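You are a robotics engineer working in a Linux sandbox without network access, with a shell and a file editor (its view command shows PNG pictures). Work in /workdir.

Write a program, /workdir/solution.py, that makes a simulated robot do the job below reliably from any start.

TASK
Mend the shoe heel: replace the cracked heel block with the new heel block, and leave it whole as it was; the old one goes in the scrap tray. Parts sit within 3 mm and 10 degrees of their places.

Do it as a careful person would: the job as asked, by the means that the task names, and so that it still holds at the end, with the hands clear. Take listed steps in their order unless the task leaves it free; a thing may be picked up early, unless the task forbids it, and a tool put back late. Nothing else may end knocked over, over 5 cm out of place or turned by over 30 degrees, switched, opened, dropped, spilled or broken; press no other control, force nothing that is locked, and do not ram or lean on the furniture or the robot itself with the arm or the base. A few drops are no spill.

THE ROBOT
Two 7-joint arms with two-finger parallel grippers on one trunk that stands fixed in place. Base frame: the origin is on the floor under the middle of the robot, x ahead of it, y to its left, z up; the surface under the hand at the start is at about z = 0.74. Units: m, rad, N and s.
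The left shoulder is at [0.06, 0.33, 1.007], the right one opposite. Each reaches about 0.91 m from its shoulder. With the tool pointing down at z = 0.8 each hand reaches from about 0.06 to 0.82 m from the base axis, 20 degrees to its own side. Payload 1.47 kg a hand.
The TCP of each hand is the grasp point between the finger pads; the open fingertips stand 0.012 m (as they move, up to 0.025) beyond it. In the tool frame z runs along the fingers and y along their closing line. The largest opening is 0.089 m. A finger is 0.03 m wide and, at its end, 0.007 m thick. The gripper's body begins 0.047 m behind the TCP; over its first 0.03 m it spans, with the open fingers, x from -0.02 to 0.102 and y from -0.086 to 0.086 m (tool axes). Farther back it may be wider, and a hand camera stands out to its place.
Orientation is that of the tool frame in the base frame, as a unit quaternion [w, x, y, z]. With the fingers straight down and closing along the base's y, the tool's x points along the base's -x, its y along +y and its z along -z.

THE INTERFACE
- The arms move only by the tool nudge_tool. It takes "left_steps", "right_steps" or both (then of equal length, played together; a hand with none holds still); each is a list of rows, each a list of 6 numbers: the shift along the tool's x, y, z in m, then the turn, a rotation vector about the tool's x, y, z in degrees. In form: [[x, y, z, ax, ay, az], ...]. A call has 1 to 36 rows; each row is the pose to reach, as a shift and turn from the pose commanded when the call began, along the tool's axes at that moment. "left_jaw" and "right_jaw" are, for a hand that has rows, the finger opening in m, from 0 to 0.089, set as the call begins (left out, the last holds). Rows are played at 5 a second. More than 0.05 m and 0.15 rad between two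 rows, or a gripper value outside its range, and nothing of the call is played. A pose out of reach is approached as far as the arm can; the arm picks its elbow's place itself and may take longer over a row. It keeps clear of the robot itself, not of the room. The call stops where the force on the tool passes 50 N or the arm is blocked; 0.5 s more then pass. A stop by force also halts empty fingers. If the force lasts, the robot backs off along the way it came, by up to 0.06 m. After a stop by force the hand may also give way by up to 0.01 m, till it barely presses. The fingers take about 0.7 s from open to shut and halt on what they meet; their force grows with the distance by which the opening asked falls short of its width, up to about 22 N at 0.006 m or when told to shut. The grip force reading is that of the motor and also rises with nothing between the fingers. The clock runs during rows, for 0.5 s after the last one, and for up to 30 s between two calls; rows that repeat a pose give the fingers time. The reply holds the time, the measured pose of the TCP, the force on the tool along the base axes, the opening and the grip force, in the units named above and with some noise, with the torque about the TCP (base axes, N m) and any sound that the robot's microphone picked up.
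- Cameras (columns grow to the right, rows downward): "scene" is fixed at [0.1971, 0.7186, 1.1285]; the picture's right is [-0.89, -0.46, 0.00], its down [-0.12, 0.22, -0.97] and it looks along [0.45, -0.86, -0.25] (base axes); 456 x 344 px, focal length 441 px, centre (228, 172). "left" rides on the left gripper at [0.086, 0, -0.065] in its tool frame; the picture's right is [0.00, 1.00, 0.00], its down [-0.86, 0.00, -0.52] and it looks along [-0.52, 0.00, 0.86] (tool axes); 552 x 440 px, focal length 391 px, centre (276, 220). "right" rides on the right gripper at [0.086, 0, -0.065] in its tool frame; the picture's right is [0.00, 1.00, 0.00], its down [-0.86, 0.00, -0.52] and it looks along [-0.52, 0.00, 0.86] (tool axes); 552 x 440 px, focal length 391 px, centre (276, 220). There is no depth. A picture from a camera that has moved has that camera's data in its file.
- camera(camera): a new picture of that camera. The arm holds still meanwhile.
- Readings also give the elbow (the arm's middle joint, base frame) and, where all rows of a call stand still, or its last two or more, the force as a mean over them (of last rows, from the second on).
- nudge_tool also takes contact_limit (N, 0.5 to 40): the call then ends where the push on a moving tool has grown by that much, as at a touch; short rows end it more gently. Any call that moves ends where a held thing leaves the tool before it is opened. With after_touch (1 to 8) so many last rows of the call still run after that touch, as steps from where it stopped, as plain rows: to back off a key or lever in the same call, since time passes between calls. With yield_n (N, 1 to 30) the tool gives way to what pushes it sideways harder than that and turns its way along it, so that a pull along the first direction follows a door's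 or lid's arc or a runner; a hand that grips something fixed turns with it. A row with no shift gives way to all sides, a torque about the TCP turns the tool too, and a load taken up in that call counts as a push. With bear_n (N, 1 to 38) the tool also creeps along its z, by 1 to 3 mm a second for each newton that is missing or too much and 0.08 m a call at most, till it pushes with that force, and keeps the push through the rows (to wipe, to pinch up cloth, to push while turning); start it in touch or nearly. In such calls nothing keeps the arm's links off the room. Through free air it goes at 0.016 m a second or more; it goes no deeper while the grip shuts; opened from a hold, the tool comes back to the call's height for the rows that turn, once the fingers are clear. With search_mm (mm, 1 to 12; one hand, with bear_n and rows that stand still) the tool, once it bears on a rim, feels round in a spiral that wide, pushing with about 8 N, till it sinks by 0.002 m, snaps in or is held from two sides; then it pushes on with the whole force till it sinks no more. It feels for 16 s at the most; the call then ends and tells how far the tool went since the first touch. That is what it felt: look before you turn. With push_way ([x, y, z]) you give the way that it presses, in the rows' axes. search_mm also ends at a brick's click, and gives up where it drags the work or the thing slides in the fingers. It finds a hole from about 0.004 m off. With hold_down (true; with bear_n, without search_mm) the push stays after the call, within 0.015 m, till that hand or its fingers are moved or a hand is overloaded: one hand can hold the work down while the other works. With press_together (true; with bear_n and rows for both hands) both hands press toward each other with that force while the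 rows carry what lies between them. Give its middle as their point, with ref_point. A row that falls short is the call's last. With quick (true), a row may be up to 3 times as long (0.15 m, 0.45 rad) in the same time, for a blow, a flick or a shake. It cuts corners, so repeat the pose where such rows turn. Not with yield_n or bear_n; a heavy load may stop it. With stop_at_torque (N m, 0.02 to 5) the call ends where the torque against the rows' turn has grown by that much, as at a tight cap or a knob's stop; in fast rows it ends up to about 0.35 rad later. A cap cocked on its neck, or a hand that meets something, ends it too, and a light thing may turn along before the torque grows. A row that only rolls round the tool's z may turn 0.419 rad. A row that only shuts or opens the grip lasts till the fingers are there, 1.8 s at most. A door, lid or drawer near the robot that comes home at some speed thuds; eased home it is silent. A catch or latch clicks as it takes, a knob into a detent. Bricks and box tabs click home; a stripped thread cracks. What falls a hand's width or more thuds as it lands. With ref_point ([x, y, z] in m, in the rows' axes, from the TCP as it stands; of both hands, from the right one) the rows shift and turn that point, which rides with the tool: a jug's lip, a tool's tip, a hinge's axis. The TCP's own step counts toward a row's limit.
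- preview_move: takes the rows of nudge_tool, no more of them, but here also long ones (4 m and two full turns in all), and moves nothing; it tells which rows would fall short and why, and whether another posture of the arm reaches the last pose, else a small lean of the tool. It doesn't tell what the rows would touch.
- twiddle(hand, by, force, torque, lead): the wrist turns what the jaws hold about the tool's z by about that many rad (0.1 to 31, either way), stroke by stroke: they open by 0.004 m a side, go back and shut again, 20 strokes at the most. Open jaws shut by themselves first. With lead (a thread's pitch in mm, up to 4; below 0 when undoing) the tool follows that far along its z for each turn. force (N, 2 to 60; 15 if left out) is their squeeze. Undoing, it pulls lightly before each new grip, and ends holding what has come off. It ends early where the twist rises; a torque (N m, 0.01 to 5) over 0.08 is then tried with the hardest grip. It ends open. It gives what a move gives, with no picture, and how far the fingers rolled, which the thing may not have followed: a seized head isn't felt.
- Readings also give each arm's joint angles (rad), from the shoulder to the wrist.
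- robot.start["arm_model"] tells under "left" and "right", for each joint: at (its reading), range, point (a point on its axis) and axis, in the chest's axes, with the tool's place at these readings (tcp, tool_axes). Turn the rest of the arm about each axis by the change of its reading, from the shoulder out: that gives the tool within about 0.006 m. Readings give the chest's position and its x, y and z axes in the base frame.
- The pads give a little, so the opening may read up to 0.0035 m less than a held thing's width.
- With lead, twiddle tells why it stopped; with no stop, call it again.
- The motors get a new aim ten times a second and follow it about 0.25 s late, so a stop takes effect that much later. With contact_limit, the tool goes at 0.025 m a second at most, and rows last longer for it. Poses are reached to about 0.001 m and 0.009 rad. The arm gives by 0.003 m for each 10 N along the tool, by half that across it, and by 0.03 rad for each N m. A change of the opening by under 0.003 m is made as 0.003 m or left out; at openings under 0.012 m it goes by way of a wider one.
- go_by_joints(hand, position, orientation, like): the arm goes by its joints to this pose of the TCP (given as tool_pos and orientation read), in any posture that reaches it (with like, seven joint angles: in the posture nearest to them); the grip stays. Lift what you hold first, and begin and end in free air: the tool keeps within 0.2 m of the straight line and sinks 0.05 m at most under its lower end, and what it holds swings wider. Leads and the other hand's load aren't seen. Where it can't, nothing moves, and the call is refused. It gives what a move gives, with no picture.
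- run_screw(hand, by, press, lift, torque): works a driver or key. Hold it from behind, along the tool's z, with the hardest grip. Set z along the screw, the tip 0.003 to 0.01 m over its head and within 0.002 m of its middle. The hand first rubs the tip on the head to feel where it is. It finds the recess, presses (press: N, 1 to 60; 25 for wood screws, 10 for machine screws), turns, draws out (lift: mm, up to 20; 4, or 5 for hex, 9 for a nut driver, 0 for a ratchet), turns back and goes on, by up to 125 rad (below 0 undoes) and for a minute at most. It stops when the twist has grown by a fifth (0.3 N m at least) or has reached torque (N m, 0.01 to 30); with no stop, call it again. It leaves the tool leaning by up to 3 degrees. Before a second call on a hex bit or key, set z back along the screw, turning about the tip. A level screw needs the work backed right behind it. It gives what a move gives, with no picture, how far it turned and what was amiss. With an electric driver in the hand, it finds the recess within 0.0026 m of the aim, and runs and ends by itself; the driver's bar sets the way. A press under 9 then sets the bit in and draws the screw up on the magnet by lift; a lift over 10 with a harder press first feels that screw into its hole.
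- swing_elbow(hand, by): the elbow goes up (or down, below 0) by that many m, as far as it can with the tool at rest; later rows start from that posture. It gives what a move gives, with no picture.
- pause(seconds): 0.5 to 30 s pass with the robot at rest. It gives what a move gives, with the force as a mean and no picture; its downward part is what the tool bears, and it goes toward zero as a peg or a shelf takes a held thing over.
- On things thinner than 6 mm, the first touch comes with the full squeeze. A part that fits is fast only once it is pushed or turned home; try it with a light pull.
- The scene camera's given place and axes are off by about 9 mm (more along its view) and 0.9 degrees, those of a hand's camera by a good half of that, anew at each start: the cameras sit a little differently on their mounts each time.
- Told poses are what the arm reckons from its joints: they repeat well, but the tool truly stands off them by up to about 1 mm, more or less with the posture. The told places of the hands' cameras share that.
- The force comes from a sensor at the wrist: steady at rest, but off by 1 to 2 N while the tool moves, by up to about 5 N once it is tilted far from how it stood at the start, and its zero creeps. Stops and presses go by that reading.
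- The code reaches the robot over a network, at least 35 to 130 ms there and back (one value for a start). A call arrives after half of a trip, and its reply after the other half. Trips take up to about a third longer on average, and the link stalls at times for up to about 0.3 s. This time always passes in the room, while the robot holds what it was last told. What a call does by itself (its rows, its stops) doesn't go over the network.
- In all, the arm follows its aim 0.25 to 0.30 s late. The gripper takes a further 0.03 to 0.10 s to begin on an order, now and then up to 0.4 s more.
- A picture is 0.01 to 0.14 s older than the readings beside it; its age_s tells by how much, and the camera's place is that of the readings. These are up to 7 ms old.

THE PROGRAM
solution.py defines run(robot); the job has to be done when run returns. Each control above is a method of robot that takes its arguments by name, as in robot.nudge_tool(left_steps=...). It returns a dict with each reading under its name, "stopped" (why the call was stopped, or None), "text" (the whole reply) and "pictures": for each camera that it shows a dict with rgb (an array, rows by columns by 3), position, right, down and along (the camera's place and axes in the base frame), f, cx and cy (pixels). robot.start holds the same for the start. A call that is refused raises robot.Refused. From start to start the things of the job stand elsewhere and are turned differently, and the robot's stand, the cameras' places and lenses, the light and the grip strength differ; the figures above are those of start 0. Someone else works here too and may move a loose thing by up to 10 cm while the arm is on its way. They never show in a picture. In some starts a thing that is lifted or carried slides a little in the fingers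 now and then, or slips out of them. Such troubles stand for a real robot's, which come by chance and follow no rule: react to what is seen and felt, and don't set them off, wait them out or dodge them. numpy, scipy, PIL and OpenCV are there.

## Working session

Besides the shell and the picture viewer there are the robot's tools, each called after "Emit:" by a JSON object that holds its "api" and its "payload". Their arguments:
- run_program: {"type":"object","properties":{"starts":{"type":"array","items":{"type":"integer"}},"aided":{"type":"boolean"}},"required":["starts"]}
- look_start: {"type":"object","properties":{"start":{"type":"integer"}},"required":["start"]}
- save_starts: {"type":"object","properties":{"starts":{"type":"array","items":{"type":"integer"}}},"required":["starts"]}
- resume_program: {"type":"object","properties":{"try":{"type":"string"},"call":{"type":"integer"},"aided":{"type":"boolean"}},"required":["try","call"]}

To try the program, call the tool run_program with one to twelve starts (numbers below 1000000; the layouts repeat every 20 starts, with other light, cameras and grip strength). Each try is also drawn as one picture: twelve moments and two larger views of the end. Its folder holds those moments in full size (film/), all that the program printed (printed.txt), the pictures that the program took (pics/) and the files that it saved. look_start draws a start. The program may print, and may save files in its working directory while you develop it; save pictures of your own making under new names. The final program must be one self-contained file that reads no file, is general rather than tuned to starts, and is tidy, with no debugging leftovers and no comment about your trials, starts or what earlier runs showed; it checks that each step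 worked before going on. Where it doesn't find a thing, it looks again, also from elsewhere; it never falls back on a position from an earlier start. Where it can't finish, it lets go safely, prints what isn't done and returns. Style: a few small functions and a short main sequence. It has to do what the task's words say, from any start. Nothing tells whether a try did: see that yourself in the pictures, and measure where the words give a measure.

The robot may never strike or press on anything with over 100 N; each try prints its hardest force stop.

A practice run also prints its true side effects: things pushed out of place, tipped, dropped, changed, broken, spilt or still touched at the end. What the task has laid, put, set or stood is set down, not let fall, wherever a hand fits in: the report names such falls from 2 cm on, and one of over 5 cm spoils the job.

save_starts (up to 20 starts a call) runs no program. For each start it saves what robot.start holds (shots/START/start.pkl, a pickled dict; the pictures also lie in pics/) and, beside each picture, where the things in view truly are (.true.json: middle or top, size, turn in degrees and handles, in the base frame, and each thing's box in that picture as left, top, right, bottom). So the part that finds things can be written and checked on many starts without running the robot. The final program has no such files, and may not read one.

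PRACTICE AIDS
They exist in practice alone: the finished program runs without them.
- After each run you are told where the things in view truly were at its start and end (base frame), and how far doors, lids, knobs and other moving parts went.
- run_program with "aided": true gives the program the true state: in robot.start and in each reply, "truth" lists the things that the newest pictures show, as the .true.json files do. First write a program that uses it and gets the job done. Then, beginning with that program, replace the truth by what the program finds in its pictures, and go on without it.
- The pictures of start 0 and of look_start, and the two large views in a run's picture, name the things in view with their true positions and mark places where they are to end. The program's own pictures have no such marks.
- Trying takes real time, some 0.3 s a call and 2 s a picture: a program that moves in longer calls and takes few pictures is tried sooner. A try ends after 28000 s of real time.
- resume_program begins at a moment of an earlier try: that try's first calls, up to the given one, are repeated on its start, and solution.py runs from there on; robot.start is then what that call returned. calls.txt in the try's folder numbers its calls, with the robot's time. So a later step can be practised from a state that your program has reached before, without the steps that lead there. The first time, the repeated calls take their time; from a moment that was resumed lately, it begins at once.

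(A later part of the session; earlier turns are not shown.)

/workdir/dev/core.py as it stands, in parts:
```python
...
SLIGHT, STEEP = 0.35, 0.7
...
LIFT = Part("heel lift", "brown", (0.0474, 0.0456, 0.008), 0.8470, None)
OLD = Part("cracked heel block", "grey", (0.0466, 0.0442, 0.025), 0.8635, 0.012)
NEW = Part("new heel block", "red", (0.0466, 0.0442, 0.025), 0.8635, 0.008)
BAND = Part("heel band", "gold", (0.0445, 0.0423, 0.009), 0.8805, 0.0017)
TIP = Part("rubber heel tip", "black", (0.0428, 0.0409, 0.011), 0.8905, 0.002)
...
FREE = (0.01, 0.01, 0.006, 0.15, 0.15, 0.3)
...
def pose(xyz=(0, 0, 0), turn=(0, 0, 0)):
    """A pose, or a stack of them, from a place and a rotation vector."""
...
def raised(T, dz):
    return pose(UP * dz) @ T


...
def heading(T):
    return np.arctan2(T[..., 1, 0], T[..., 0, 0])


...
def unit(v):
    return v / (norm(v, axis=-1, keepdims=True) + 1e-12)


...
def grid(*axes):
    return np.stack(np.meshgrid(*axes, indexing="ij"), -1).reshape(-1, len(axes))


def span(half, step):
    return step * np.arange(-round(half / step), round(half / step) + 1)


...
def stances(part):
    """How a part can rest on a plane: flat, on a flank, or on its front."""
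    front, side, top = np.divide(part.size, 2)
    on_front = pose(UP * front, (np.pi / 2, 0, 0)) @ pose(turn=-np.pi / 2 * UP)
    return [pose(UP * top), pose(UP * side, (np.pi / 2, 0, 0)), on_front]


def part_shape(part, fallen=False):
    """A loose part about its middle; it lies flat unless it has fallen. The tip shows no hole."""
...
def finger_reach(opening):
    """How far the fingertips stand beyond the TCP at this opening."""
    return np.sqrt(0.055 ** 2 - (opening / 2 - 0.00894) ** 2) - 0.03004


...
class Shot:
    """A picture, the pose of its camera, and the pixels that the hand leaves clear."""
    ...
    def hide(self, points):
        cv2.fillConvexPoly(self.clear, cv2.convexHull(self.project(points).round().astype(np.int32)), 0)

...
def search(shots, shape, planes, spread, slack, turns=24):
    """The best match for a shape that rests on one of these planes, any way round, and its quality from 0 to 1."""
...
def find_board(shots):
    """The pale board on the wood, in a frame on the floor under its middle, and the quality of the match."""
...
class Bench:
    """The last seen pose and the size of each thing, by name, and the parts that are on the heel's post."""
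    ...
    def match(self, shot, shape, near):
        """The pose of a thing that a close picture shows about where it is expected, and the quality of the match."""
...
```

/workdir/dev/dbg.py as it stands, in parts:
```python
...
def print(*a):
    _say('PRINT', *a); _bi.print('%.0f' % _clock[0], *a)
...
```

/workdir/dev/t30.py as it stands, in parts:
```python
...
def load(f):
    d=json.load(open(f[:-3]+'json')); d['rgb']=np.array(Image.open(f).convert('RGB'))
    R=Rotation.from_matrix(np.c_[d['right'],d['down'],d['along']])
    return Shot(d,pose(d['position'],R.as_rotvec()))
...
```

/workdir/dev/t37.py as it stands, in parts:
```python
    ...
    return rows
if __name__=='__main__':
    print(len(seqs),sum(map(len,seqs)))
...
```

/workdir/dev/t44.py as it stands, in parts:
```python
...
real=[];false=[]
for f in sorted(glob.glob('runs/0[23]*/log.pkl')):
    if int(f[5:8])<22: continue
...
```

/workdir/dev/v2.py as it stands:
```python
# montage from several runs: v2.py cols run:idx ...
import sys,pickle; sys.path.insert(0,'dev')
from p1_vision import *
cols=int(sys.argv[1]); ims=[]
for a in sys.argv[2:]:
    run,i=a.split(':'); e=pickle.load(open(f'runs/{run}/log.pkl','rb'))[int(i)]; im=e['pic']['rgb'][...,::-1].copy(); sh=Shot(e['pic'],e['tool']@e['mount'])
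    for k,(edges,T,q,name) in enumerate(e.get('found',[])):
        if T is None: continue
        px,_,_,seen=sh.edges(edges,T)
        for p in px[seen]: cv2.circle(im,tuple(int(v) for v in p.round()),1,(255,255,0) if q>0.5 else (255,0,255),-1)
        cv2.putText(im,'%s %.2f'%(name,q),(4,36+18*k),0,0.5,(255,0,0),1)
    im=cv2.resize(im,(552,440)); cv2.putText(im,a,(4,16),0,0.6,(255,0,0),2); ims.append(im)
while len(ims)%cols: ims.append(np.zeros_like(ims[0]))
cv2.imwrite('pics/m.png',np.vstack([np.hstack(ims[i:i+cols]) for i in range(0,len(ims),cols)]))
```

```bash
cd /workdir && grep -v '^.\{13\}    [lr] \|   J ' runs/034_start157/log.txt | cut -c1-190 | sed -n 18,130p
```

```text
  32.2 c19      r 3 {'right_jaw': 0.06} [0.6407, -0.0169, 0.9708] F [0.1, 0.0, 0.2] w 0.0601 j7 -48 E [0.284, -0.248, 1.185]  
  32.2 c19  >> straddle rubber heel tip (0.6406 -0.0169 0.9110) y83.7 t0.0
  32.2 c19  >> feel (0.6406 -0.0169 0.9110) y83.7 t0.0
  35.5 c20      r 13 {'contact_limit': 4} [0.6404, -0.0173, 0.9107] F [0.4, -0.1, 0.4] w 0.0601 j7 -46 E [0.2891, -0.257, 1.1822]  
  35.5 c20  << left -0.3 mm
  35.5 c20  LOOK #4 right (0.6404 -0.0173 0.9107) y83.8 t0.3
  35.5 c21    match heel black 4 q 0.72 moved 0.5 (0.6410 -0.0149 0.0007) y-96.2 t0.0 ERR -0.0 0.5 0.7 yaw -0.2 (true tilt 0) 0.1s
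  35.5 c21  >> feel (0.6407 -0.0165 0.9114) y83.8 t0.0
  36.9 c22      r 2 {'contact_limit': 4} [0.6412, -0.016, 0.9112] F [0.1, -0.2, 0.5] w 0.0601 j7 -46 E [0.288, -0.256, 1.183]  
  36.9 c22  << left -0.2 mm
  39.0 c23      r 5 {'right_jaw': 0.0} [0.6408, -0.0159, 0.9112] F [0.2, 0.1, 0.3] w 0.0411 j7 -46 E [0.289, -0.2559, 1.183]  
  41.5 c24      r 9  [0.6408, -0.0163, 0.9667] F [0.2, -0.1, 0.1] w 0.0411 j7 -47 E [0.2839, -0.2499, 1.185]  ['heard: pop']
  41.5 c24  >> park
  41.5 c24  >> set_down (0.6372 -0.3106 0.7575) y-141.2 t0.0
  43.6 c25      r 4  [0.6922, -0.0757, 0.9376] F [-0.1, -0.3, 0.1] w 0.0411 j7 -46 E [0.3079, -0.261, 1.1559]  
  43.6 c25  DROP rubber heel tip
  45.2 c26      r 4 {'right_jaw': 0.07} [0.723, -0.1352, 0.9368] F [0.3, 0.0, 0.3] w 0.0704 j7 -44 E [0.3221, -0.2739, 1.137]  ['heard: thud']
  47.3 c27      r 4 {'right_jaw': 0.0} [0.7231, -0.1353, 0.9369] F [0.3, 0.0, 0.3] w 0.0 j7 -44 E [0.3221, -0.2739, 1.137]  
  47.3 c27  PRINT Trying again: the rubber heel tip slipped out of the fingers.
  47.3 c27  >> recover rubber heel tip
  49.1 c28      r 4 {'right_jaw': 0.007} [0.7231, -0.1353, 0.9369] F [0.4, 0.1, 0.2] w 0.0079 j7 -44 E [0.3221, -0.2739, 1.137]  
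  50.4 c29      r 5  [0.7216, -0.1362, 0.9701] F [0.2, 0.0, 0.6] w 0.0079 j7 -46 E [0.3299, -0.2538, 1.1061]  ['right hand out of reach, approached as far as the arm can: row 3 (row 3: the a
  50.4 c29  >> on_heel rubber heel tip
  53.3 c30      r 9 {'right_jaw': 0.06} [0.6413, -0.0148, 0.9715] F [0.2, -0.1, 0.1] w 0.0601 j7 -31 E [0.2819, -0.2431, 1.185]  
  53.3 c30  LOOK #5 right (0.6413 -0.0148 0.9715) y65.8 t0.1
  53.3 c31    match heel gold 5 q 0.84 moved 0.6 (0.6413 -0.0152 0.0005) y-95.9 t0.0 ERR 0.2 0.2 0.5 yaw 0.1 (true tilt 0) 0.2s
  53.3 c31    match heel black 5 q 0.25 moved 2.2 (0.6417 -0.0153 0.0007) y-92.7 t0.0 ERR 0.6 0.1 0.7 yaw 3.3 (true tilt 0) 0.0s
  53.3 c31  >> pick rubber heel tip
  56.1 c32      r 9 {'right_jaw': 0.06} [0.7236, -0.1335, 0.9365] F [0.4, 0.1, 0.3] w 0.0601 j7 -44 E [0.323, -0.2701, 1.1319]  
  56.1 c32  LOOK #6 right (0.7236 -0.1335 0.9365) y65.8 t0.1
  56.1 c33    match rubber heel tip black 6 q 0.01 moved 2.2 (0.7253 -0.1357 0.7455) y68.0 t0.0 ERR 28.3 -62.7 -20.5 yaw 171.0 (true tilt 27) 0.1s
  56.1 c33    search rubber heel tip black [6] 18295 24  q 0.40 (0.6976 -0.0731 0.7575) y-21.1 t0.0 ERR 0.6 -0.1 -8.5 yaw 81.9 (true tilt 27) 0.4s
  60.5 c34      r 16 {'right_jaw': 0.06} [0.6997, -0.0736, 0.9377] F [0.1, -0.1, 0.1] w 0.0601 j7 45 E [0.3088, -0.2381, 1.1421]  
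  60.5 c34  LOOK #7 right (0.6997 -0.0736 0.9377) y-21.0 t0.2
  60.5 c35    match rubber heel tip black 7 q 0.24 moved 3.1 (0.6979 -0.0718 0.7575) y-17.0 t0.0 ERR 0.9 1.2 -8.5 yaw 86.0 (true tilt 27) 7.1s
  70.0 c36      r 8 {'right_jaw': 0.089} [0.6356, -0.1608, 1.0305] F [0.3, -0.1, -0.1] w 0.0889 j7 40 E [0.232, -0.294, 1.2471]  
  70.0 c36  LOOK #8 right (0.6356 -0.1608 1.0305) y-21.0 t0.2
  70.0 c37    search rubber heel tip black [8] 18258 24  q 0.39 (0.6695 -0.0257 0.7575) y84.3 t0.0 ERR -27.5 47.3 -8.5 yaw -172.7 (true tilt 27) 0.3s
  75.1 c38      r 18 {'right_jaw': 0.06} [0.6692, -0.0238, 0.9372] F [0.4, -0.1, 0.2] w 0.0601 j7 -50 E [0.3029, -0.2422, 1.155]  
  75.1 c38  LOOK #9 right (0.6692 -0.0238 0.9372) y84.2 t0.2
  75.1 c39    match rubber heel tip black 9 q 0.46 moved 1.3 (0.6687 -0.0267 0.7575) y83.7 t0.0 ERR -28.3 46.3 -8.5 yaw -173.3 (true tilt 27) 7.2s
  75.1 c39  >> pull_clear rubber heel tip (0.6687 -0.0267 0.7575) y83.7 t0.0
  83.7 c40      r 3 {'right_jaw': 0.04880048953131445} [0.6691, -0.0269, 0.9375] F [0.2, 0.1, 0.0] w 0.0488 j7 -50 E [0.3021, -0.2439, 1.1581]  
  83.7 c40  >> straddle rubber heel tip (0.6687 -0.0267 0.7775) y83.7 t0.0
  83.7 c40  >> feel (0.6687 -0.0267 0.7775) y83.7 t0.0
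  85.8 c41      r 34 {'contact_limit': 4} [0.6688, -0.0272, 0.9133] F [0.0, 0.2, 1.3] w 0.0488 j7 -49 E [0.3029, -0.2481, 1.1582] stopped in row 7 (right hand): the force on the tool changed
  85.8 c41  << left 135.8 mm
  85.8 c41  PRINT Trying again: the fingers didn't get down round the rubber heel tip.
  85.8 c41  >> recover rubber heel tip
  87.4 c42      r 4 {'right_jaw': 0.0558} [0.6688, -0.0272, 0.9133] F [0.4, 0.1, 0.3] w 0.0561 j7 -49 E [0.3029, -0.2481, 1.1582]  
  89.1 c43      r 5  [0.6688, -0.0268, 0.963] F [0.4, 0.0, 0.2] w 0.0561 j7 -50 E [0.3021, -0.2371, 1.153]  
  89.1 c43  >> on_heel rubber heel tip
  90.8 c44      r 5 {'right_jaw': 0.06} [0.6413, -0.0149, 0.9712] F [0.2, -0.2, 0.5] w 0.0601 j7 -47 E [0.284, -0.2469, 1.1842]  
  90.8 c44  LOOK #10 right (0.6413 -0.0149 0.9712) y83.7 t0.2
  90.8 c45    match heel gold 10 q 0.81 moved 0.4 (0.6412 -0.0151 0.0006) y-96.1 t0.0 ERR 0.2 0.4 0.6 yaw -0.1 (true tilt 0) 0.2s
  90.8 c45    match heel black 10 q 0.27 moved 5.4 (0.6416 -0.0150 0.0007) y-85.1 t0.0 ERR 0.5 0.3 0.7 yaw 10.9 (true tilt 0) 0.0s
  90.8 c45  >> pick rubber heel tip
  92.4 c46      r 3 {'right_jaw': 0.06} [0.6401, -0.0164, 0.9812] F [0.3, 0.0, -0.1] w 0.0601 j7 -48 E [0.2828, -0.247, 1.185]  
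  92.4 c46  LOOK #11 right (0.6401 -0.0164 0.9812) y83.7 t0.2
  92.4 c47    match rubber heel tip black 11 q 0.17 moved 9.3 (0.6416 -0.0101 0.9012) y-85.8 t0.0 ERR -55.4 62.9 135.2 yaw 17.2 (true tilt 27) 1.5s
  92.4 c47    search rubber heel tip black [11] 18295 24  q 0.45 (0.6963 -0.0756 0.7575) y-175.4 t0.0 ERR -0.7 -2.6 -8.5 yaw -72.4 (true tilt 27) 0.3s
  98.2 c48      r 15 {'right_jaw': 0.06} [0.6942, -0.0759, 0.938] F [0.4, 0.2, 0.2] w 0.0601 j7 21 E [0.3051, -0.2461, 1.154]  
  98.2 c48  LOOK #12 right (0.6942 -0.0759 0.9380) y4.7 t0.2
  98.2 c49    match rubber heel tip black 12 q 0.43 moved 52.0 (0.7075 -0.0745 0.7809) y-87.2 t12.4 ERR 10.5 -1.5 14.9 yaw 15.8 (true tilt 27) 6.9s
 107.5 c50      r 8 {'right_jaw': 0.089} [0.588, -0.044, 1.0301] F [0.5, -0.1, -0.1] w 0.0889 j7 27 E [0.223, -0.2621, 1.2469]  
 107.5 c50  LOOK #13 right (0.5880 -0.0440 1.0301) y4.7 t0.1
 107.5 c51    search rubber heel tip black [13] 18260 24  q 0.41 (0.6816 -0.1041 0.7575) y85.0 t0.0 ERR -15.4 -31.1 -8.5 yaw -172.0 (true tilt 27) 0.2s
 112.0 c52      r 15 {'right_jaw': 0.06} [0.6818, -0.1022, 0.9374] F [0.3, 0.3, 0.2] w 0.0601 j7 -57 E [0.294, -0.28, 1.1841]  
 112.0 c52  LOOK #14 right (0.6818 -0.1022 0.9374) y84.8 t0.1
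 112.0 c53    match rubber heel tip black 14 q 0.39 moved 74.9 (0.6627 -0.1244 0.8021) y76.6 t80.2 ERR -34.3 -51.4 36.1 yaw 179.6 (true tilt 27) 7.0s
 122.5 c54      r 13 {'right_jaw': 0.089} [0.5502, -0.1502, 1.1002] F [0.6, 0.0, 0.3] w 0.0889 j7 -66 E [0.1621, -0.3138, 1.286]  
 122.5 c54  LOOK #15 right (0.5502 -0.1502 1.1002) y89.9 t0.2
 122.5 c55    search rubber heel tip black [15] 18229 24  q 0.31 (0.5819 -0.1401 0.7725) y-93.4 t90.0 ERR -115.1 -67.1 6.5 yaw 9.6 (true tilt 27) 0.3s
 129.2 c56      r 28 {'right_jaw': 0.089} [0.5203, -0.1505, 1.1001] F [0.4, 0.1, 0.4] w 0.0889 j7 112 E [0.1271, -0.3089, 1.2959]  
 129.2 c56  LOOK #16 right (0.5203 -0.1505 1.1001) y-90.2 t0.2
 129.2 c57    search rubber heel tip black [16] 18229 24  q 0.54 (0.5994 -0.1467 0.7575) y174.1 t0.0 ERR -97.6 -73.7 -8.5 yaw -82.9 (true tilt 27) 0.4s
 133.8 c58      r 15 {'right_jaw': 0.06} [0.5977, -0.1461, 0.9373] F [0.2, 0.3, 0.3] w 0.0601 j7 31 E [0.2142, -0.3152, 1.2611]  
 133.8 c58  LOOK #17 right (0.5977 -0.1461 0.9373) y-5.8 t0.0
 133.8 c59    match rubber heel tip black 17 q 0.00 moved 0.9 (0.5990 -0.1467 0.7575) y175.8 t0.0 ERR -98.0 -73.7 -8.5 yaw -81.2 (true tilt 27) 0.0s
 135.6 c60      r 5  [0.5974, -0.1463, 1.0203] F [0.5, 0.1, 0.3] w 0.0601 j7 30 E [0.2041, -0.3121, 1.2673]  
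 142.7 c62      l 16 {'left_jaw': 0.089} [0.5496, 0.1492, 1.0998] F [0.3, 0.4, 0.0] w 0.0889 j7 -67 E [0.159, 0.3111, 1.2872]  
 142.7 c62  LOOK #18 left (0.5496 0.1492 1.0998) y-90.2 t0.1
 142.7 c63    search rubber heel tip black [18] 18196 24  q 0.36 (0.3583 0.0865 0.7605) y161.6 t90.0 ERR -338.7 159.5 -5.5 yaw -95.4 (true tilt 27) 0.2s
 144.5 c64      l 3  [0.5496, 0.1491, 1.0998] F [0.4, 0.3, 0.0] w 0.0889 j7 -67 E [0.159, 0.3111, 1.2872]  
 151.5 c66      r 22 {'right_jaw': 0.06} [0.3584, 0.0862, 0.8476] F [0.0, 0.0, 0.4] w 0.0601 j7 39 E [-0.0041, -0.108, 1.1949]  
 151.5 c66  LOOK #19 right (0.3584 0.0862 0.8476) y-18.8 t0.2
 151.5 c67    match rubber heel tip black 19 q 0.41 moved 72.4 (0.3573 0.0700 0.7899) y-5.5 t89.1 ERR -339.7 143.0 23.9 yaw 97.5 (true tilt 27) 2.0s
 155.7 c68      r 7  [0.3579, 0.0865, 1.0192] F [0.5, 0.2, 0.2] w 0.0601 j7 45 E [0.0029, -0.1471, 1.2351]  
 164.8 c70      l 25 {'left_jaw': 0.089} [0.5206, 0.1481, 1.0998] F [0.2, 0.1, 0.0] w 0.0889 j7 120 E [0.1481, 0.3471, 1.2909]  
 164.8 c70  LOOK #20 left (0.5206 0.1481 1.0998) y89.7 t0.0
 164.8 c71    search rubber heel tip black [20] 18161 24  q 0.52 (0.6106 -0.0228 0.7575) y84.1 t0.0 ERR -86.4 50.2 -8.5 yaw -172.9 (true tilt 27) 0.3s
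 166.6 c72      l 3  [0.5206, 0.1482, 1.0998] F [0.2, 0.0, 0.1] w 0.0889 j7 120 E [0.1481, 0.3471, 1.2909]  
 176.2 c74      r 20 {'right_jaw': 0.06} [0.611, -0.0203, 0.939] F [0.3, -0.1, 0.3] w 0.0601 j7 -46 E [0.2631, -0.2679, 1.215]  
 176.2 c74  LOOK #21 right (0.6110 -0.0203 0.9390) y84.1 t0.3
 176.2 c75    match rubber heel tip black 21 q 0.48 moved 2.6 (0.6105 -0.0202 0.7576) y84.3 t0.0 ERR -86.5 52.8 -8.4 yaw -172.7 (true tilt 27) 7.1s
 176.2 c75  >> pull_clear rubber heel tip (0.6105 -0.0202 0.7576) y84.3 t0.0
 184.8 c76      r 3 {'right_jaw': 0.04880039031630181} [0.611, -0.0202, 0.9382] F [0.4, 0.1, 0.3] w 0.0488 j7 -46 E [0.2631, -0.2679, 1.215]  
 184.8 c76  >> straddle rubber heel tip (0.6105 -0.0202 0.7776) y84.3 t0.0
 184.8 c76  >> feel (0.6105 -0.0202 0.7776) y84.3 t0.0
 186.9 c77      r 34 {'contact_limit': 4} [0.611, -0.0204, 0.9132] F [0.1, -0.3, 0.9] w 0.0488 j7 -45 E [0.267, -0.269, 1.212] stopped in row 7 (right hand): the force on the tool changed by
 186.9 c77  << left 135.6 mm
 186.9 c77  PRINT Trying again: the fingers didn't get down round the rubber heel tip.
 186.9 c77  >> recover rubber heel tip
 188.6 c78      r 4 {'right_jaw': 0.0558} [0.611, -0.0204, 0.9132] F [0.2, -0.1, 0.1] w 0.0561 j7 -45 E [0.267, -0.269, 1.212]  
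 190.2 c79      r 5  [0.6104, -0.0203, 0.9631] F [0.2, -0.3, 0.1] w 0.0561 j7 -46 E [0.2612, -0.2661, 1.217]  
 190.2 c79  >> on_heel rubber heel tip
 191.9 c80      r 5 {'right_jaw': 0.06} [0.641, -0.0151, 0.9708] F [0.0, 0.0, 0.4] w 0.0601 j7 -48 E [0.2848, -0.247, 1.184]  
 191.9 c80  LOOK #22 right (0.6410 -0.0151 0.9708) y84.2 t0.1
 191.9 c81    match heel gold 22 q 0.83 moved 0.5 (0.6411 -0.0152 0.0004) y-95.8 t0.0 ERR -0.1 0.3 0.4 yaw 0.2 (true tilt 0) 0.2s
 191.9 c81    match heel black 22 q 0.28 moved 5.9 (0.6415 -0.0150 0.0007) y-83.7 t0.0 ERR 0.3 0.3 0.7 yaw 12.3 (true tilt 0) 0.0s
 191.9 c81  >> pick rubber heel tip
 193.5 c82      r 3 {'right_jaw': 0.06} [0.6404, -0.0165, 0.9818] F [0.2, -0.1, 0.0] w 0.0601 j7 -48 E [0.2842, -0.247, 1.1841]  
 193.5 c82  LOOK #23 right (0.6404 -0.0165 0.9818) y84.2 t0.3
```

```bash
cd /workdir && for f in runs/0[12]*/log.txt runs/03[012]*/log.txt; do if ! grep -q DROP $f; then grep -H 'left the tool' $f | sed 's/runs\///; s/\/log.txt//' | cut -c1-130; fi; done | tail -50; echo; ls runs | wc -l; grep -l slipped runs/*/printed.txt | wc -l
```

```text
011_start7:  59.3 c31      l 9  [0.4845, 0.0235, 0.9391] F [0.1, -0.3, -0.2] w 0.0072 j7 -83 stopped in row 5 (left hand): the hel
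011_start9:  58.0 c31      l 9  [0.5322, -0.0055, 0.9404] F [0.0, 0.2, 0.2] w 0.0 j7 -53 stopped in row 6 (left hand): the held th
011_start9:  77.2 c44      l 17  [0.6184, 0.417, 0.8623] F [0.1, 0.2, 0.1] w 0.0 j7 -103 stopped in row 15 (left hand): the held t
013_start10:  60.8 c30      l 9  [0.6092, 0.0838, 0.951] F [0.1, 0.2, 0.6] w 0.0 j7 -98 stopped in row 7 (left hand): the held thi
014_start19:  59.5 c30      l 9  [0.5152, 0.1276, 0.9356] F [0.2, 0.2, 0.1] w 0.0075 j7 -54 stopped in row 5 (left hand): the held
014_start19:  73.8 c42      l 9  [0.5161, 0.1274, 0.9474] F [0.5, 0.1, 0.1] w 0.0 j7 -54 stopped in row 6 (left hand): the held th
014_start22:  33.5 c16      l 9  [0.6023, 0.0682, 0.9468] F [-0.5, 0.2, 0.6] w 0.0 j7 -59 stopped in row 5 (left hand): the held t
014_start22: 102.7 c57      l 9  [0.6023, 0.0695, 0.9406] F [-0.3, -0.2, 0.5] w 0.0027 j7 -57 stopped in row 9 (left hand): the he
014_start28:  89.0 c44      l 9  [0.5439, 0.0733, 0.9416] F [0.2, 0.2, 0.2] w 0.0 j7 -69 stopped in row 9 (left hand): the held th
014_start33: 129.9 c65      r 23  [0.4974, -0.0585, 0.9501] F [-0.3, -0.1, -0.3] w 0.0 j7 -41 stopped in row 17 (right hand): the 
014_start33: 165.3 c80      l 31  [0.4093, 0.0137, 0.8387] F [-0.3, 0.1, 0.2] w 0.0 j7 -20 stopped in row 11 (left hand): the held
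017_start19:  57.9 c35      l 9  [0.5152, 0.1275, 0.9333] F [-0.1, 0.7, 0.3] w 0.0 j7 -52 E [0.1392, 0.2888, 1.291] stopped in row
017_start19: 186.8 c110     l 6  [0.4158, 0.4898, 0.795] F [-0.1, -0.3, -0.3] w 0.0 j7 -101 E [0.127, 0.356, 1.296] stopped in row
021_start51: 368.5 c192     l 7  [0.6894, 0.5252, 0.7907] F [-0.1, 0.3, 1.2] w 0.0 j7 116 E [0.2398, 0.486, 1.1861] stopped in row
021_start52: 212.7 c114     l 6  [0.5779, 0.5008, 0.7951] F [-0.3, 0.2, -0.3] w 0.0036 j7 -90 E [0.2341, 0.3839, 1.2429] stopped i
021_start55: 134.9 c74      r 32  [0.5231, -0.2522, 0.8203] F [-0.4, 0.0, -0.5] w 0.0 j7 96 E [0.1722, -0.2951, 1.2811] stopped in
023_start67: 233.6 c123     l 29  [0.3793, 0.4389, 0.8201] F [-0.5, 0.2, 0.2] w 0.0 j7 -64 E [0.0631, 0.3309, 1.305] stopped in ro
023_start67: 251.8 c136     l 20  [0.4057, 0.3649, 0.8202] F [-0.6, 0.0, -0.5] w 0.0007 j7 -75 E [0.0729, 0.3309, 1.3041] stopped 
023_start68:  65.1 c36      l 22  [0.4796, 0.5518, 0.8168] F [-0.6, 0.0, 0.0] w 0.0 j7 -113 E [0.1901, 0.3429, 1.2749] stopped in 
024_start71: 237.2 c138     l 5  [0.6489, 0.1289, 0.9388] F [0.4, -0.4, -0.2] w 0.0092 j7 -90 E [0.2239, 0.1789, 1.2049] stopped i
031_start120: 175.0 c94      l 24  [0.5798, -0.0366, 0.9057] F [0.1, -0.3, 0.2] w 0.0 j7 79 E [0.284, 0.268, 1.193] stopped in row
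031_start123:  38.9 c23      l 18  [0.6344, 0.3742, 0.816] F [0.0, 0.1, 0.3] w 0.0132 j7 -108 E [0.2571, 0.2842, 1.225] stopped in
032_start131:  62.0 c34      l 17  [0.6349, 0.4337, 0.8199] F [0.0, -0.5, 0.0] w 0.0 j7 -115 E [0.264, 0.3069, 1.222] stopped in r
032_start131: 111.2 c58      l 9  [0.6494, 0.1275, 0.9339] F [-0.1, -0.1, -0.2] w 0.0 j7 -79 E [0.238, 0.236, 1.226] stopped in ro
032_start131: 231.6 c122     l 16  [0.6506, 0.1578, 0.9499] F [-0.3, 0.3, 0.0] w 0.0 j7 -91 E [0.2269, 0.1981, 1.215] stopped in r
032_start133:  64.4 c34      l 23  [0.5862, 0.3622, 0.8205] F [0.0, -0.4, 0.1] w 0.0 j7 -90 E [0.2191, 0.3021, 1.2571] stopped in 
032_start134:  61.9 c35      l 13  [0.4318, -0.1595, 0.9009] F [0.5, 0.4, -0.3] w 0.0 j7 -7 E [0.1769, 0.1702, 1.229] stopped in r
032_start134:  85.0 c49      l 10  [0.3904, -0.1161, 0.8199] F [-0.1, -0.1, 0.4] w 0.0 j7 -48 E [0.1731, 0.193, 1.2461] stopped in

180
89
```

```bash
cd /workdir && python3 dev/v2.py 3 034_start153:5 034_start153:13 034_start153:12 034_start157:7 034_start157:12 034_start157:9 && python3 - <<'EOF'
import pickle
L=pickle.load(open('/workdir/runs/034_start153/log.pkl','rb'))
print([t for t in L[5]['truth'] if 'tip' in t['name']])
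EOF
```

```text
[{'name': 'rubber heel tip', 'centre': [0.537, 0.051, 0.892], 'size': [0.043, 0.041, 0.011], 'yaw': -77.0, 'tilt': 15, 'foot_top_z': [0.88, 0.905]}]
```

View /workdir/pics/m.png

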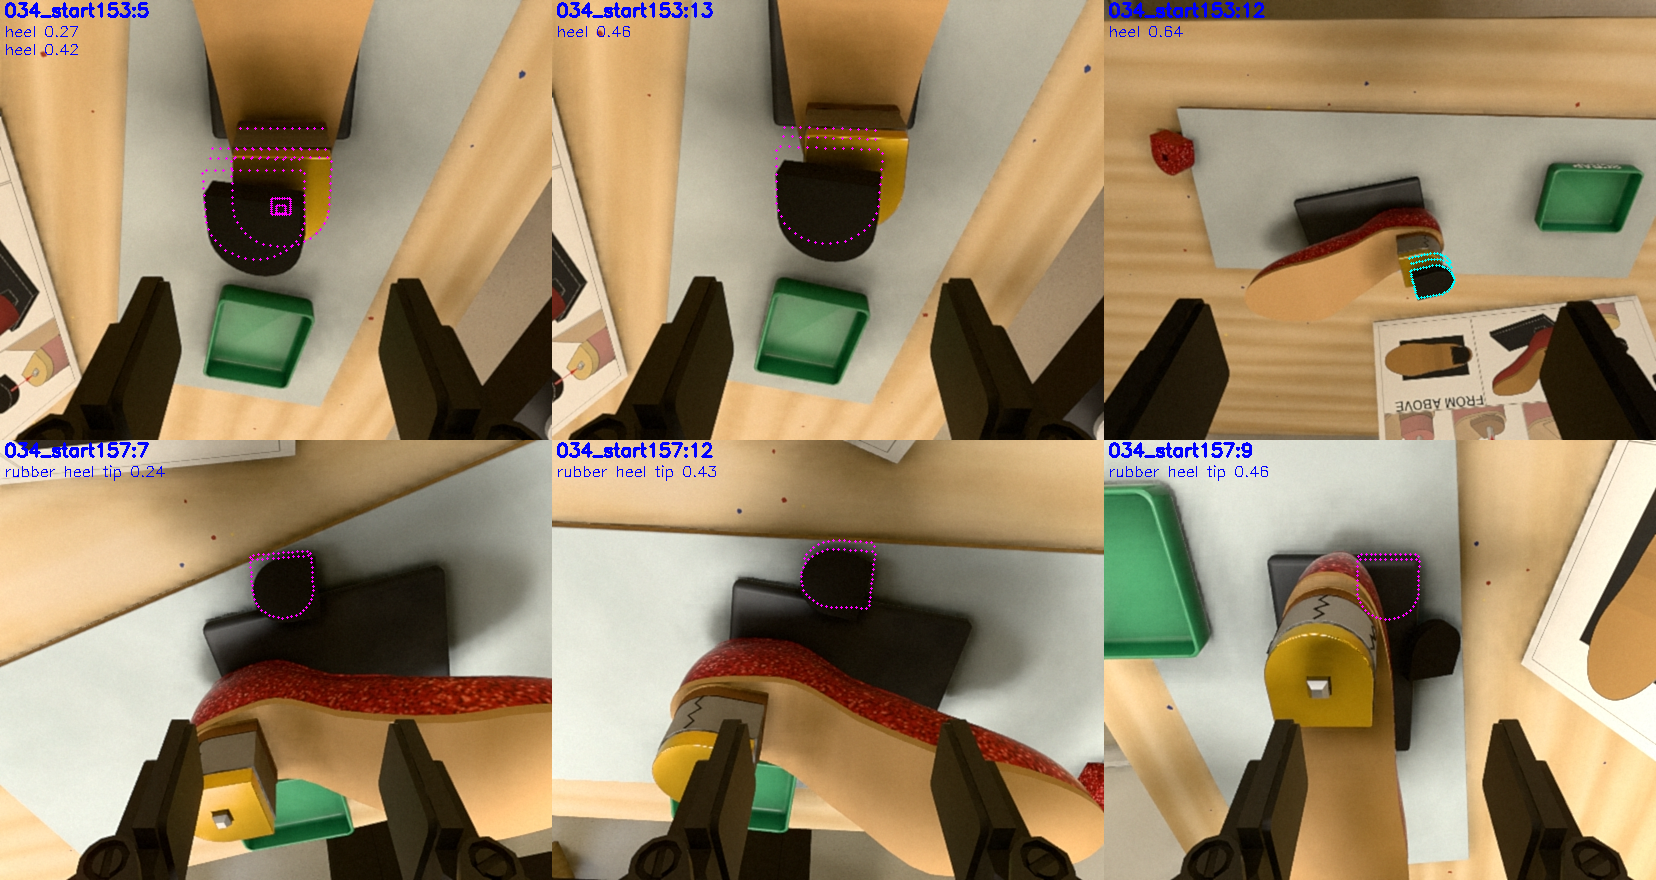

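```bash
cd /workdir && cat dev/t43.py | head -30; cat > dev/t45.py <<'EOF'
import sys,pickle,time; sys.path.insert(0,'dev')
from core import *
def shot_of(e):
    s=Shot(e['pic'],e['mount'])
    for k in (1,-1):
        across=k*(e['opening']/2+np.array([-0.0005,0.016]))
        s.hide(grid((-0.016,0.018),across,(-0.04,finger_reach(e['opening'])-0.001)))
    s.camera=e['tool']@e['mount']; return s
L=pickle.load(open('runs/034_start153/log.pkl','rb'))
shots=[shot_of(e) for e in L[:3]]
board,q=find_board(shots); b=Bench(board,shots)
heel=[f[1] for f in L[4]['found'] if f[3]=='heel'][-1]; b.at['heel']=heel; b.stack=[LIFT,OLD,BAND]
for i in (5,6,13):
    t0=time.time()
    T,q=b.match(shot_of(L[i]),part_shape(TIP,True),raised(heel,TIP.seat+0.01))
    print(i,q.round(2),T[:3,3].round(4),np.degrees(heading(T)).round(),np.degrees(np.arccos(T[2,2])).round(),time.time()-t0)
EOF
python3 dev/t45.py
```

```text
import sys; sys.path.insert(0,'/workdir/dev')
from t37 import *
def mh(self,shot):
    if self.bias is None: self.bias=1; return
    Hand.measure_hold(self,shot)
rows=evaluate(mh,'new')
for r in rows:
    if np.abs(r[4]).max()>2.6: print(r[0],r[1],r[2],'slip %.1f'%r[3],r[4].round(1),'tilt err %.1f'%r[5],'moved',r[6].round(1))
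5 0.58 [0.5364 0.0515 0.8916] -77.0 15.0 6.756758213043213
6 0.58 [0.5366 0.0516 0.8916] -77.0 15.0 6.661499977111816
13 0.66 [0.5393 0.0285 0.9182] -80.0 10.0 6.210729598999023
```

```bash
cd /workdir && grep -v '^.\{13\}    [lr] \|   J ' runs/034_start156/log.txt | awk '$1>250' | grep -v '^.\{12\}  *[lr] [0-9]\|feel\|<< left\|LOOK' | cut -c1-175 | head -75
```

```text
 250.6 c126 >> turn_over
 252.8 c127 DROP rubber heel tip
 256.9 c129 PRINT Trying again: the rubber heel tip slipped out of the fingers.
 256.9 c129 >> recover rubber heel tip
 260.0 c131 >> pick rubber heel tip
 264.2 c133   match rubber heel tip black 32 q 0.01 moved 2.0 (0.5766 0.1569 0.7575) y-22.2 t0.0 ERR -50.4 -18.1 -13.5 yaw -22.2 (true tilt 50) 0.2s
 264.2 c133   search rubber heel tip black [32] 15388 24  q 0.43 (0.6641 0.0258 0.7575) y40.4 t0.0 ERR 37.1 -149.2 -13.5 yaw 40.4 (true tilt 50) 0.3s
 267.6 c135   match rubber heel tip black 33 q 0.49 moved 49.6 (0.6640 0.0266 0.7506) y-129.7 t24.5 ERR 37.0 -148.4 -20.4 yaw -129.7 (true tilt 50) 7.3s
 277.4 c137   search rubber heel tip black [34] 15357 24  q 0.50 (0.6292 0.1687 0.7575) y89.2 t0.0 ERR 2.2 -6.3 -13.5 yaw 89.2 (true tilt 50) 0.4s
 281.6 c139   match rubber heel tip black 35 q 0.62 moved 63.4 (0.6353 0.1971 0.8052) y-120.7 t57.7 ERR 8.3 22.1 34.2 yaw -120.7 (true tilt 50) 4.1s
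 290.9 c141   match rubber heel tip black 36 q 0.52 moved 74.4 (0.6606 0.1971 0.7961) y-139.0 t41.3 ERR 33.6 22.1 25.1 yaw -139.0 (true tilt 50) 2.5s
 300.4 c144   match rubber heel tip black 37 q 0.14 moved 1.2 (0.6618 0.1970 0.7964) y-139.6 t41.2 ERR 34.8 22.0 25.4 yaw -139.6 (true tilt 50) 0.5s
 304.4 c146   search rubber heel tip black [38] 15317 24  q 0.35 (0.6282 0.1923 0.7734) y146.3 t90.0 ERR 1.2 17.3 2.4 yaw 146.3 (true tilt 50) 0.2s
 308.9 c148   match rubber heel tip black 39 q 0.42 moved 49.1 (0.6418 0.1812 0.7897) y-9.5 t45.8 ERR 14.8 6.2 18.7 yaw -9.5 (true tilt 50) 6.8s
 319.9 c150   search rubber heel tip black [40] 15270 24  q 0.39 (0.6098 -0.0104 0.7724) y-49.5 t90.0 ERR -17.2 -185.4 1.4 yaw -49.5 (true tilt 50) 0.3s
 325.9 c152   match rubber heel tip black 41 q 0.45 moved 9.4 (0.6105 -0.0041 0.7724) y-58.0 t89.6 ERR -16.5 -179.1 1.4 yaw -58.0 (true tilt 50) 5.2s
 335.8 c155   search rubber heel tip black [42] 15234 24  q 0.43 (0.6260 -0.0252 0.7575) y127.0 t0.0 ERR -1.0 -200.2 -13.5 yaw 127.0 (true tilt 50) 0.4s
 343.8 c159   match rubber heel tip black 43 q 0.56 moved 12.1 (0.6209 -0.0143 0.7575) y130.3 t0.0 ERR -6.1 -189.3 -13.5 yaw 130.3 (true tilt 50) 6.6s
 351.6 c161   match rubber heel tip black 44 q 0.54 moved 0.2 (0.6208 -0.0144 0.7575) y130.4 t0.0 ERR -6.2 -189.4 -13.5 yaw 130.4 (true tilt 50) 7.0s
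 351.6 c161 >> pull_clear rubber heel tip (0.6208 -0.0144 0.7575) y130.4 t0.0
 359.9 c162 >> straddle rubber heel tip (0.6208 -0.0144 0.7775) y130.4 t0.0
 361.9 c163 PRINT Trying again: the fingers didn't get down round the rubber heel tip.
 361.9 c163 >> recover rubber heel tip
 365.0 c165 >> on_heel rubber heel tip
 366.7 c167   match heel gold 45 q 0.87 moved 0.9 (0.6383 0.0113 -0.0005) y-50.3 t0.0 ERR 1.0 -0.7 -0.5 yaw -0.3 (true tilt 0) 0.1s
 366.7 c167   match heel black 45 q 0.28 moved 5.0 (0.6378 0.0110 -0.0006) y-60.6 t0.0 ERR 0.7 -1.1 -0.6 yaw -10.6 (true tilt 0) 0.0s
 366.7 c167 >> pick rubber heel tip
 376.1 c171   match rubber heel tip black 46 q 0.05 moved 3.3 (0.6392 0.0138 0.8998) y-56.9 t0.0 ERR 12.2 -161.2 128.8 yaw -56.9 (true tilt 49) 0.0s
 376.1 c171   search rubber heel tip black [46] 15388 24  q 0.61 (0.6256 0.1755 0.7575) y2.8 t0.0 ERR -1.4 0.5 -13.5 yaw 2.8 (true tilt 49) 0.3s
 379.7 c173   match rubber heel tip black 47 q 0.39 moved 43.6 (0.6378 0.1788 0.7810) y-6.5 t44.3 ERR 10.8 3.8 10.0 yaw -6.5 (true tilt 49) 7.3s
 390.2 c175   search rubber heel tip black [48] 15345 24  q 0.41 (0.4303 0.0817 0.7455) y0.3 t0.0 ERR -196.7 -93.3 -25.5 yaw 0.3 (true tilt 49) 0.3s
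 393.9 c177   match rubber heel tip black 49 q 0.37 moved 47.0 (0.4161 0.0862 0.7604) y-0.5 t89.9 ERR -210.9 -88.8 -10.6 yaw -0.5 (true tilt 49) 5.3s
 403.7 c179   search rubber heel tip black [50] 15311 24  q 0.28 (0.3450 0.0815 0.7614) y92.8 t90.0 ERR -282.0 -93.5 -9.6 yaw 92.8 (true tilt 49) 0.2s
 410.1 c181   search rubber heel tip black [51] 15311 24  q 0.42 (0.6614 0.0291 0.7575) y40.9 t0.0 ERR 34.4 -145.9 -13.5 yaw 40.9 (true tilt 49) 0.3s
 413.8 c183   match rubber heel tip black 52 q 0.36 moved 4.6 (0.6654 0.0268 0.7575) y40.8 t0.0 ERR 38.4 -148.2 -13.5 yaw 40.8 (true tilt 49) 7.1s
 431.4 c188   search rubber heel tip black [53] 15284 24  q 0.44 (0.7027 -0.1109 0.7575) y-48.9 t0.0 ERR 75.7 -285.9 -13.5 yaw -48.9 (true tilt 49) 0.3s
 436.9 c190   match rubber heel tip black 54 q 0.54 moved 65.0 (0.6877 -0.1136 0.7884) y136.7 t85.3 ERR 60.7 -288.6 17.4 yaw 136.7 (true tilt 49) 6.4s
 447.0 c192   search rubber heel tip black [55] 15249 24  q 0.49 (0.6207 -0.0106 0.7575) y130.6 t0.0 ERR -6.3 -185.6 -13.5 yaw 130.6 (true tilt 49) 0.3s
 455.1 c194   match rubber heel tip black 56 q 0.53 moved 3.7 (0.6209 -0.0143 0.7575) y130.6 t0.0 ERR -6.1 -189.3 -13.5 yaw 130.6 (true tilt 49) 6.4s
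 455.1 c194 >> pull_clear rubber heel tip (0.6209 -0.0143 0.7575) y130.6 t0.0
 463.4 c195 >> straddle rubber heel tip (0.6205 -0.0139 0.7800) y130.6 t14.3
 465.5 c196 PRINT Trying again: the fingers didn't get down round the rubber heel tip.
 465.5 c196 >> recover rubber heel tip
 468.6 c198 >> on_heel rubber heel tip
 470.6 c200   match heel gold 57 q 0.89 moved 1.0 (0.6382 0.0112 0.0000) y-50.1 t0.0 ERR 0.8 -0.7 0.0 yaw -0.1 (true tilt 0) 0.1s
 470.6 c200   match heel black 57 q 0.27 moved 5.3 (0.6378 0.0109 -0.0007) y-60.9 t0.0 ERR 0.7 -1.1 -0.7 yaw -10.9 (true tilt 0) 0.0s
 470.6 c200 >> pick rubber heel tip
 479.9 c204   match rubber heel tip black 58 q 0.07 moved 4.9 (0.6376 0.0065 0.8998) y-41.8 t0.0 ERR 10.6 -168.5 128.8 yaw -41.8 (true tilt 49) 0.0s
 479.9 c204   search rubber heel tip black [58] 15388 24  q 0.55 (0.6264 0.1758 0.7575) y2.3 t0.0 ERR -0.6 0.8 -13.5 yaw 2.3 (true tilt 49) 0.3s
 483.4 c206   match rubber heel tip black 59 q 0.47 moved 34.2 (0.6279 0.1752 0.7713) y0.1 t49.4 ERR 0.9 0.2 0.3 yaw 0.1 (true tilt 49) 6.2s
 492.9 c208   search rubber heel tip black [60] 15344 24  q 0.41 (0.4307 0.0813 0.7455) y0.3 t0.0 ERR -196.3 -93.7 -25.5 yaw 0.3 (true tilt 49) 0.3s
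 497.0 c210   match rubber heel tip black 61 q 0.37 moved 2.7 (0.4303 0.0839 0.7455) y0.1 t0.0 ERR -196.7 -91.1 -25.5 yaw 0.1 (true tilt 49) 6.3s
 504.5 c211 >> straddle rubber heel tip (0.4323 0.0839 0.7658) y0.1 t0.0
 507.7 c213   match rubber heel tip black 62 q 0.49 moved 86.2 (0.4586 0.0712 0.7861) y-0.5 t75.7 ERR -168.4 -103.8 15.1 yaw -0.5 (true tilt 49) 3.9s
 507.7 c213 PRINT Trying again: the rubber heel tip has moved.
 507.7 c213 >> recover rubber heel tip
 515.0 c215 >> pick rubber heel tip
 516.2 c217   match rubber heel tip black 63 q 0.37 moved 2.2 (0.4304 0.0861 0.7456) y-0.1 t0.0 ERR -196.6 -88.9 -25.4 yaw -0.1 (true tilt 49) 6.9s
 524.4 c218 >> straddle rubber heel tip (0.4324 0.0861 0.7658) y-0.1 t0.0
 527.7 c220   match rubber heel tip black 64 q 0.47 moved 46.3 (0.4091 0.0876 0.7796) y0.7 t88.5 ERR -217.9 -87.4 8.6 yaw 0.7 (true tilt 49) 2.5s
 527.7 c220 PRINT Trying again: the rubber heel tip has moved.
 527.7 c220 >> recover rubber heel tip
 533.6 c222 >> pick rubber heel tip
 534.8 c224   match rubber heel tip black 65 q 0.36 moved 47.4 (0.4175 0.0887 0.7604) y-0.3 t89.5 ERR -209.5 -86.3 -10.6 yaw -0.3 (true tilt 49) 5.7s
 534.8 c224   search rubber heel tip black [65] 15388 24  q 0.26 (0.4369 0.0941 0.7614) y-107.7 t90.0 ERR -190.1 -80.9 -9.6 yaw -107.7 (true tilt 49) 0.3s
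 544.0 c227   search rubber heel tip black [66] 15388 24  q 0.41 (0.4051 0.0353 0.7455) y-132.0 t0.0 ERR -221.9 -139.7 -25.5 yaw -132.0 (true tilt 49) 0.3s
 550.4 c229   match rubber heel tip black 67 q 0.07 moved 2.6 (0.4063 0.0376 0.7455) y-132.4 t0.0 ERR -220.7 -137.4 -25.5 yaw -132.4 (true tilt 49) 0.0s
 558.2 c231   search rubber heel tip black [68] 15351 24  q 0.40 (0.6615 0.0291 0.7575) y40.8 t0.0 ERR 34.5 -145.9 -13.5 yaw 40.8 (true tilt 49) 0.3s
 561.8 c233   match rubber heel tip black 69 q 0.37 moved 4.5 (0.6656 0.0273 0.7575) y41.4 t0.0 ERR 38.6 -147.7 -13.5 yaw 41.4 (true tilt 49) 6.8s
 576.1 c237   search rubber heel tip black [70] 15324 24  q 0.58 (0.6254 0.1767 0.7575) y13.0 t0.0 ERR -1.6 1.7 -13.5 yaw 13.0 (true tilt 49) 0.4s
 583.4 c239   match rubber heel tip black 71 q 0.44 moved 35.3 (0.6280 0.1756 0.7715) y0.1 t49.3 ERR 1.0 0.6 0.5 yaw 0.1 (true tilt 49) 6.9s
 594.8 c241   search rubber heel tip black [72] 15280 24  q 0.16 (0.6617 0.2366 0.7606) y2.3 t0.0 ERR 34.7 61.6 -10.4 yaw 2.3 (true tilt 49) 0.2s
 598.3 c244   search rubber heel tip black [73] 15280 24  q 0.54 (0.6185 -0.0156 0.7575) y130.4 t0.0 ERR -8.5 -190.6 -13.5 yaw 130.4 (true tilt 49) 0.4s
 606.3 c248   match rubber heel tip black 74 q 0.36 moved 46.9 (0.6122 -0.0088 0.7734) y35.4 t89.6 ERR -14.8 -183.8 2.4 yaw 35.4 (true tilt 49) 5.7s
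 614.6 c250   search rubber heel tip black [75] 15248 24  q 0.20 (0.6136 0.2102 0.7735) y-2.5 t90.0 ERR -13.4 35.2 2.5 yaw -2.5 (true tilt 49) 0.3s
```

```bash
cd /workdir && cat > dev/t46.py <<'EOF'
import sys,pickle,time,glob; sys.path.insert(0,'dev')
from core import *
from multiprocessing import Pool
P={p.name:p for p in (OLD,NEW,BAND,TIP)}
def shot_of(e):
    s=Shot(e['pic'],e['mount'])
    for k in (1,-1):
        across=k*(e['opening']/2+np.array([-0.0005,0.016]))
        s.hide(grid((-0.016,0.018),across,(-0.04,finger_reach(e['opening'])-0.001)))
    s.camera=e['tool']@e['mount']; return s
def truth(e,name):
    t=[t for t in e['truth'] or [] if t['name']==name and 'centre' in t]
    return t[0] if t else None
def cases():
    out=[]
    for f in sorted(glob.glob('runs/0[23]*/log.pkl')):
        if int(f[5:8])<22: continue
        L=pickle.load(open(f,'rb'))
        for i in range(4,len(L)):
            e,p=L[i],L[i-1]
            if e['part'] or p['part'] or abs(e['opening']-0.06)>0.002: continue
            for edges,T,q,name in e.get('found',[])[:1]:
                if name not in P or T is None: continue
                t,tp=truth(e,name),truth(p,name)
                prev=[x for x in p.get('found',[]) if x[3]==name and x[1] is not None]
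                if not t or not tp or not prev or norm(np.subtract(t['centre'],tp['centre']))>0.002: continue
                if not 22<(t.get('tilt') or 0)<80 and not 100<(t.get('tilt') or 0)<158: continue
                if norm(prev[-1][1][:2,3]-t['centre'][:2])>0.03: continue
                out.append((f,i,name))
    return out
def job(c):
    f,i,name=c; L=pickle.load(open(f,'rb')); e,p=L[i],L[i-1]; t=truth(e,name)
    T0,q0=e['found'][0][1:3]; near=[x for x in p['found'] if x[3]==name and x[1] is not None][-1][1]
    shots=[shot_of(p),shot_of(e)]; shape=part_shape(P[name],True)
    base=norm(shots[0].camera[:3,3]-shots[1].camera[:3,3])
    T=near; t0=time.time()
    points=T[:3,3]+grid(span(0.012,0.004),span(0.012,0.004),[0])
    points=np.concatenate([points+unit(shots[0].camera[:3,3]-T[:3,3])*up for up in span(0.02,0.007)+0.012])
    T,q=max([search(shots,shape,pose(points,lean)@inv(shape.stances[0]),FREE,0.002) for lean in grid(span(shape.lean,SLIGHT),span(shape.lean,SLIGHT),[0])],key=lambda m:m[1])
    err=lambda T:1000*norm(T[:3,3]-t['centre']) if T is not None else -1
    return '%s:%d %s tilt %d base %.2f | old q%.2f e%.0f | two q%.2f e%.0f t%.0f %.0fs'%(f[5:8]+'_'+f[14:-8],i,P[name].colour,t['tilt'],base,q0,err(T0),q,err(T),np.degrees(np.arccos(abs(T[2,2]))) if T is not None else 0,time.time()-t0)
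if __name__=='__main__':
    C=cases(); print(len(C))
    with Pool(2) as pool:
        for r in pool.imap(job,C[-44:]): print(r,flush=True)
EOF
OMP_NUM_THREADS=1 python3 dev/t46.py
```

```text
49
022_61:19 red tilt 25 base 0.06 | old q0.86 e1 | two q0.93 e1 t25 14s
022_62:8 black tilt 103 base 0.14 | old q0.18 e25 | two q0.32 e23 t16 11s
022_62:13 black tilt 103 base 0.44 | old q0.32 e9 | two q0.36 e17 t21 11s
028_80:7 black tilt 32 base 0.12 | old q0.61 e1 | two q0.60 e1 t32 11s
028_80:18 black tilt 37 base 0.11 | old q0.62 e2 | two q0.86 e1 t37 11s
028_80:19 black tilt 37 base 0.06 | old q0.64 e1 | two q0.71 e1 t38 11s
028_81:15 grey tilt 27 base 0.07 | old q0.71 e2 | two q0.87 e1 t26 14s
028_81:17 red tilt 25 base 0.06 | old q0.85 e0 | two q0.91 e0 t25 15s
029_92:30 grey tilt 28 base 0.09 | old q0.90 e1 | two q0.85 e1 t28 15s
029_92:31 grey tilt 28 base 0.09 | old q0.94 e2 | two q0.94 e2 t27 16s
029_94:14 black tilt 44 base 0.46 | old q0.67 e3 | two q0.70 e2 t46 11s
029_94:15 black tilt 44 base 0.12 | old q0.75 e4 | two q0.67 e2 t45 12s
029_95:25 grey tilt 26 base 0.19 | old q0.60 e1 | two q0.83 e1 t25 16s
029_99:9 black tilt 51 base 0.26 | old q0.72 e2 | two q0.63 e6 t35 12s
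029_99:10 black tilt 51 base 0.15 | old q0.74 e1 | two q0.76 e2 t52 12s
029_99:11 black tilt 49 base 0.00 | old q0.76 e0 | two q0.81 e2 t35 13s
029_99:48 red tilt 25 base 0.07 | old q0.82 e1 | two q0.87 e1 t25 18s
030_92:10 black tilt 34 base 0.27 | old q0.93 e3 | two q0.86 e2 t27 13s
030_92:11 black tilt 34 base 0.11 | old q0.94 e2 | two q0.84 e2 t33 13s
030_93:10 black tilt 38 base 0.27 | old q0.79 e3 | two q0.75 e1 t39 13s
030_93:11 black tilt 38 base 0.09 | old q0.69 e2 | two q0.78 e1 t38 13s
030_93:14 black tilt 25 base 0.01 | old q0.66 e3 | two q0.73 e2 t24 13s
030_98:40 red tilt 24 base 0.06 | old q0.85 e0 | two q0.75 e0 t24 18s
030_99:31 red tilt 25 base 0.07 | old q0.79 e1 | two q0.84 e1 t24 18s
031_121:19 red tilt 25 base 0.06 | old q0.88 e0 | two q0.92 e1 t24 17s
032_138:16 red tilt 24 base 0.06 | old q0.86 e1 | two q0.90 e1 t25 17s
032_139:18 red tilt 25 base 0.06 | old q0.72 e1 | two q0.89 e1 t25 18s
033_141:16 red tilt 25 base 0.06 | old q0.86 e1 | two q0.91 e1 t25 18s
033_141:24 red tilt 31 base 0.15 | old q0.36 e77 | two q0.44 e61 t61 16s
033_145:40 black tilt 23 base 0.23 | old q0.92 e1 | two q0.84 e1 t23 11s
033_145:41 black tilt 23 base 0.09 | old q0.89 e0 | two q0.94 e1 t23 13s
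033_145:42 black tilt 23 base 0.06 | old q0.84 e1 | two q0.90 e1 t22 14s
034_156:35 black tilt 50 base 0.20 | old q0.62 e42 | two q0.63 e1 t49 12s
034_156:36 black tilt 50 base 0.14 | old q0.52 e47 | two q0.40 e37 t59 3s
034_156:39 black tilt 50 base 0.32 | old q0.42 e25 | two q0.47 e3 t16 11s
034_156:47 black tilt 49 base 0.28 | old q0.39 e15 | two q0.66 e1 t48 13s
034_156:59 black tilt 49 base 0.28 | old q0.47 e1 | two q0.61 e1 t49 12s
034_156:71 black tilt 49 base 0.59 | old q0.44 e1 | two q0.64 e2 t48 12s
034_157:7 black tilt 27 base 0.06 | old q0.24 e9 | two q0.50 e2 t23 13s
034_157:12 black tilt 27 base 0.20 | old q0.43 e18 | two q0.47 e0 t27 13s
034_157:24 black tilt 27 base 0.09 | old q0.41 e9 | two q0.51 e1 t27 13s
034_157:32 black tilt 27 base 0.45 | old q0.34 e10 | two q0.48 e45 t58 12s
034_158:20 red tilt 24 base 0.06 | old q0.86 e1 | two q0.89 e1 t25 17s
034_159:20 red tilt 25 base 0.07 | old q0.76 e1 | two q0.89 e1 t25 17s
```

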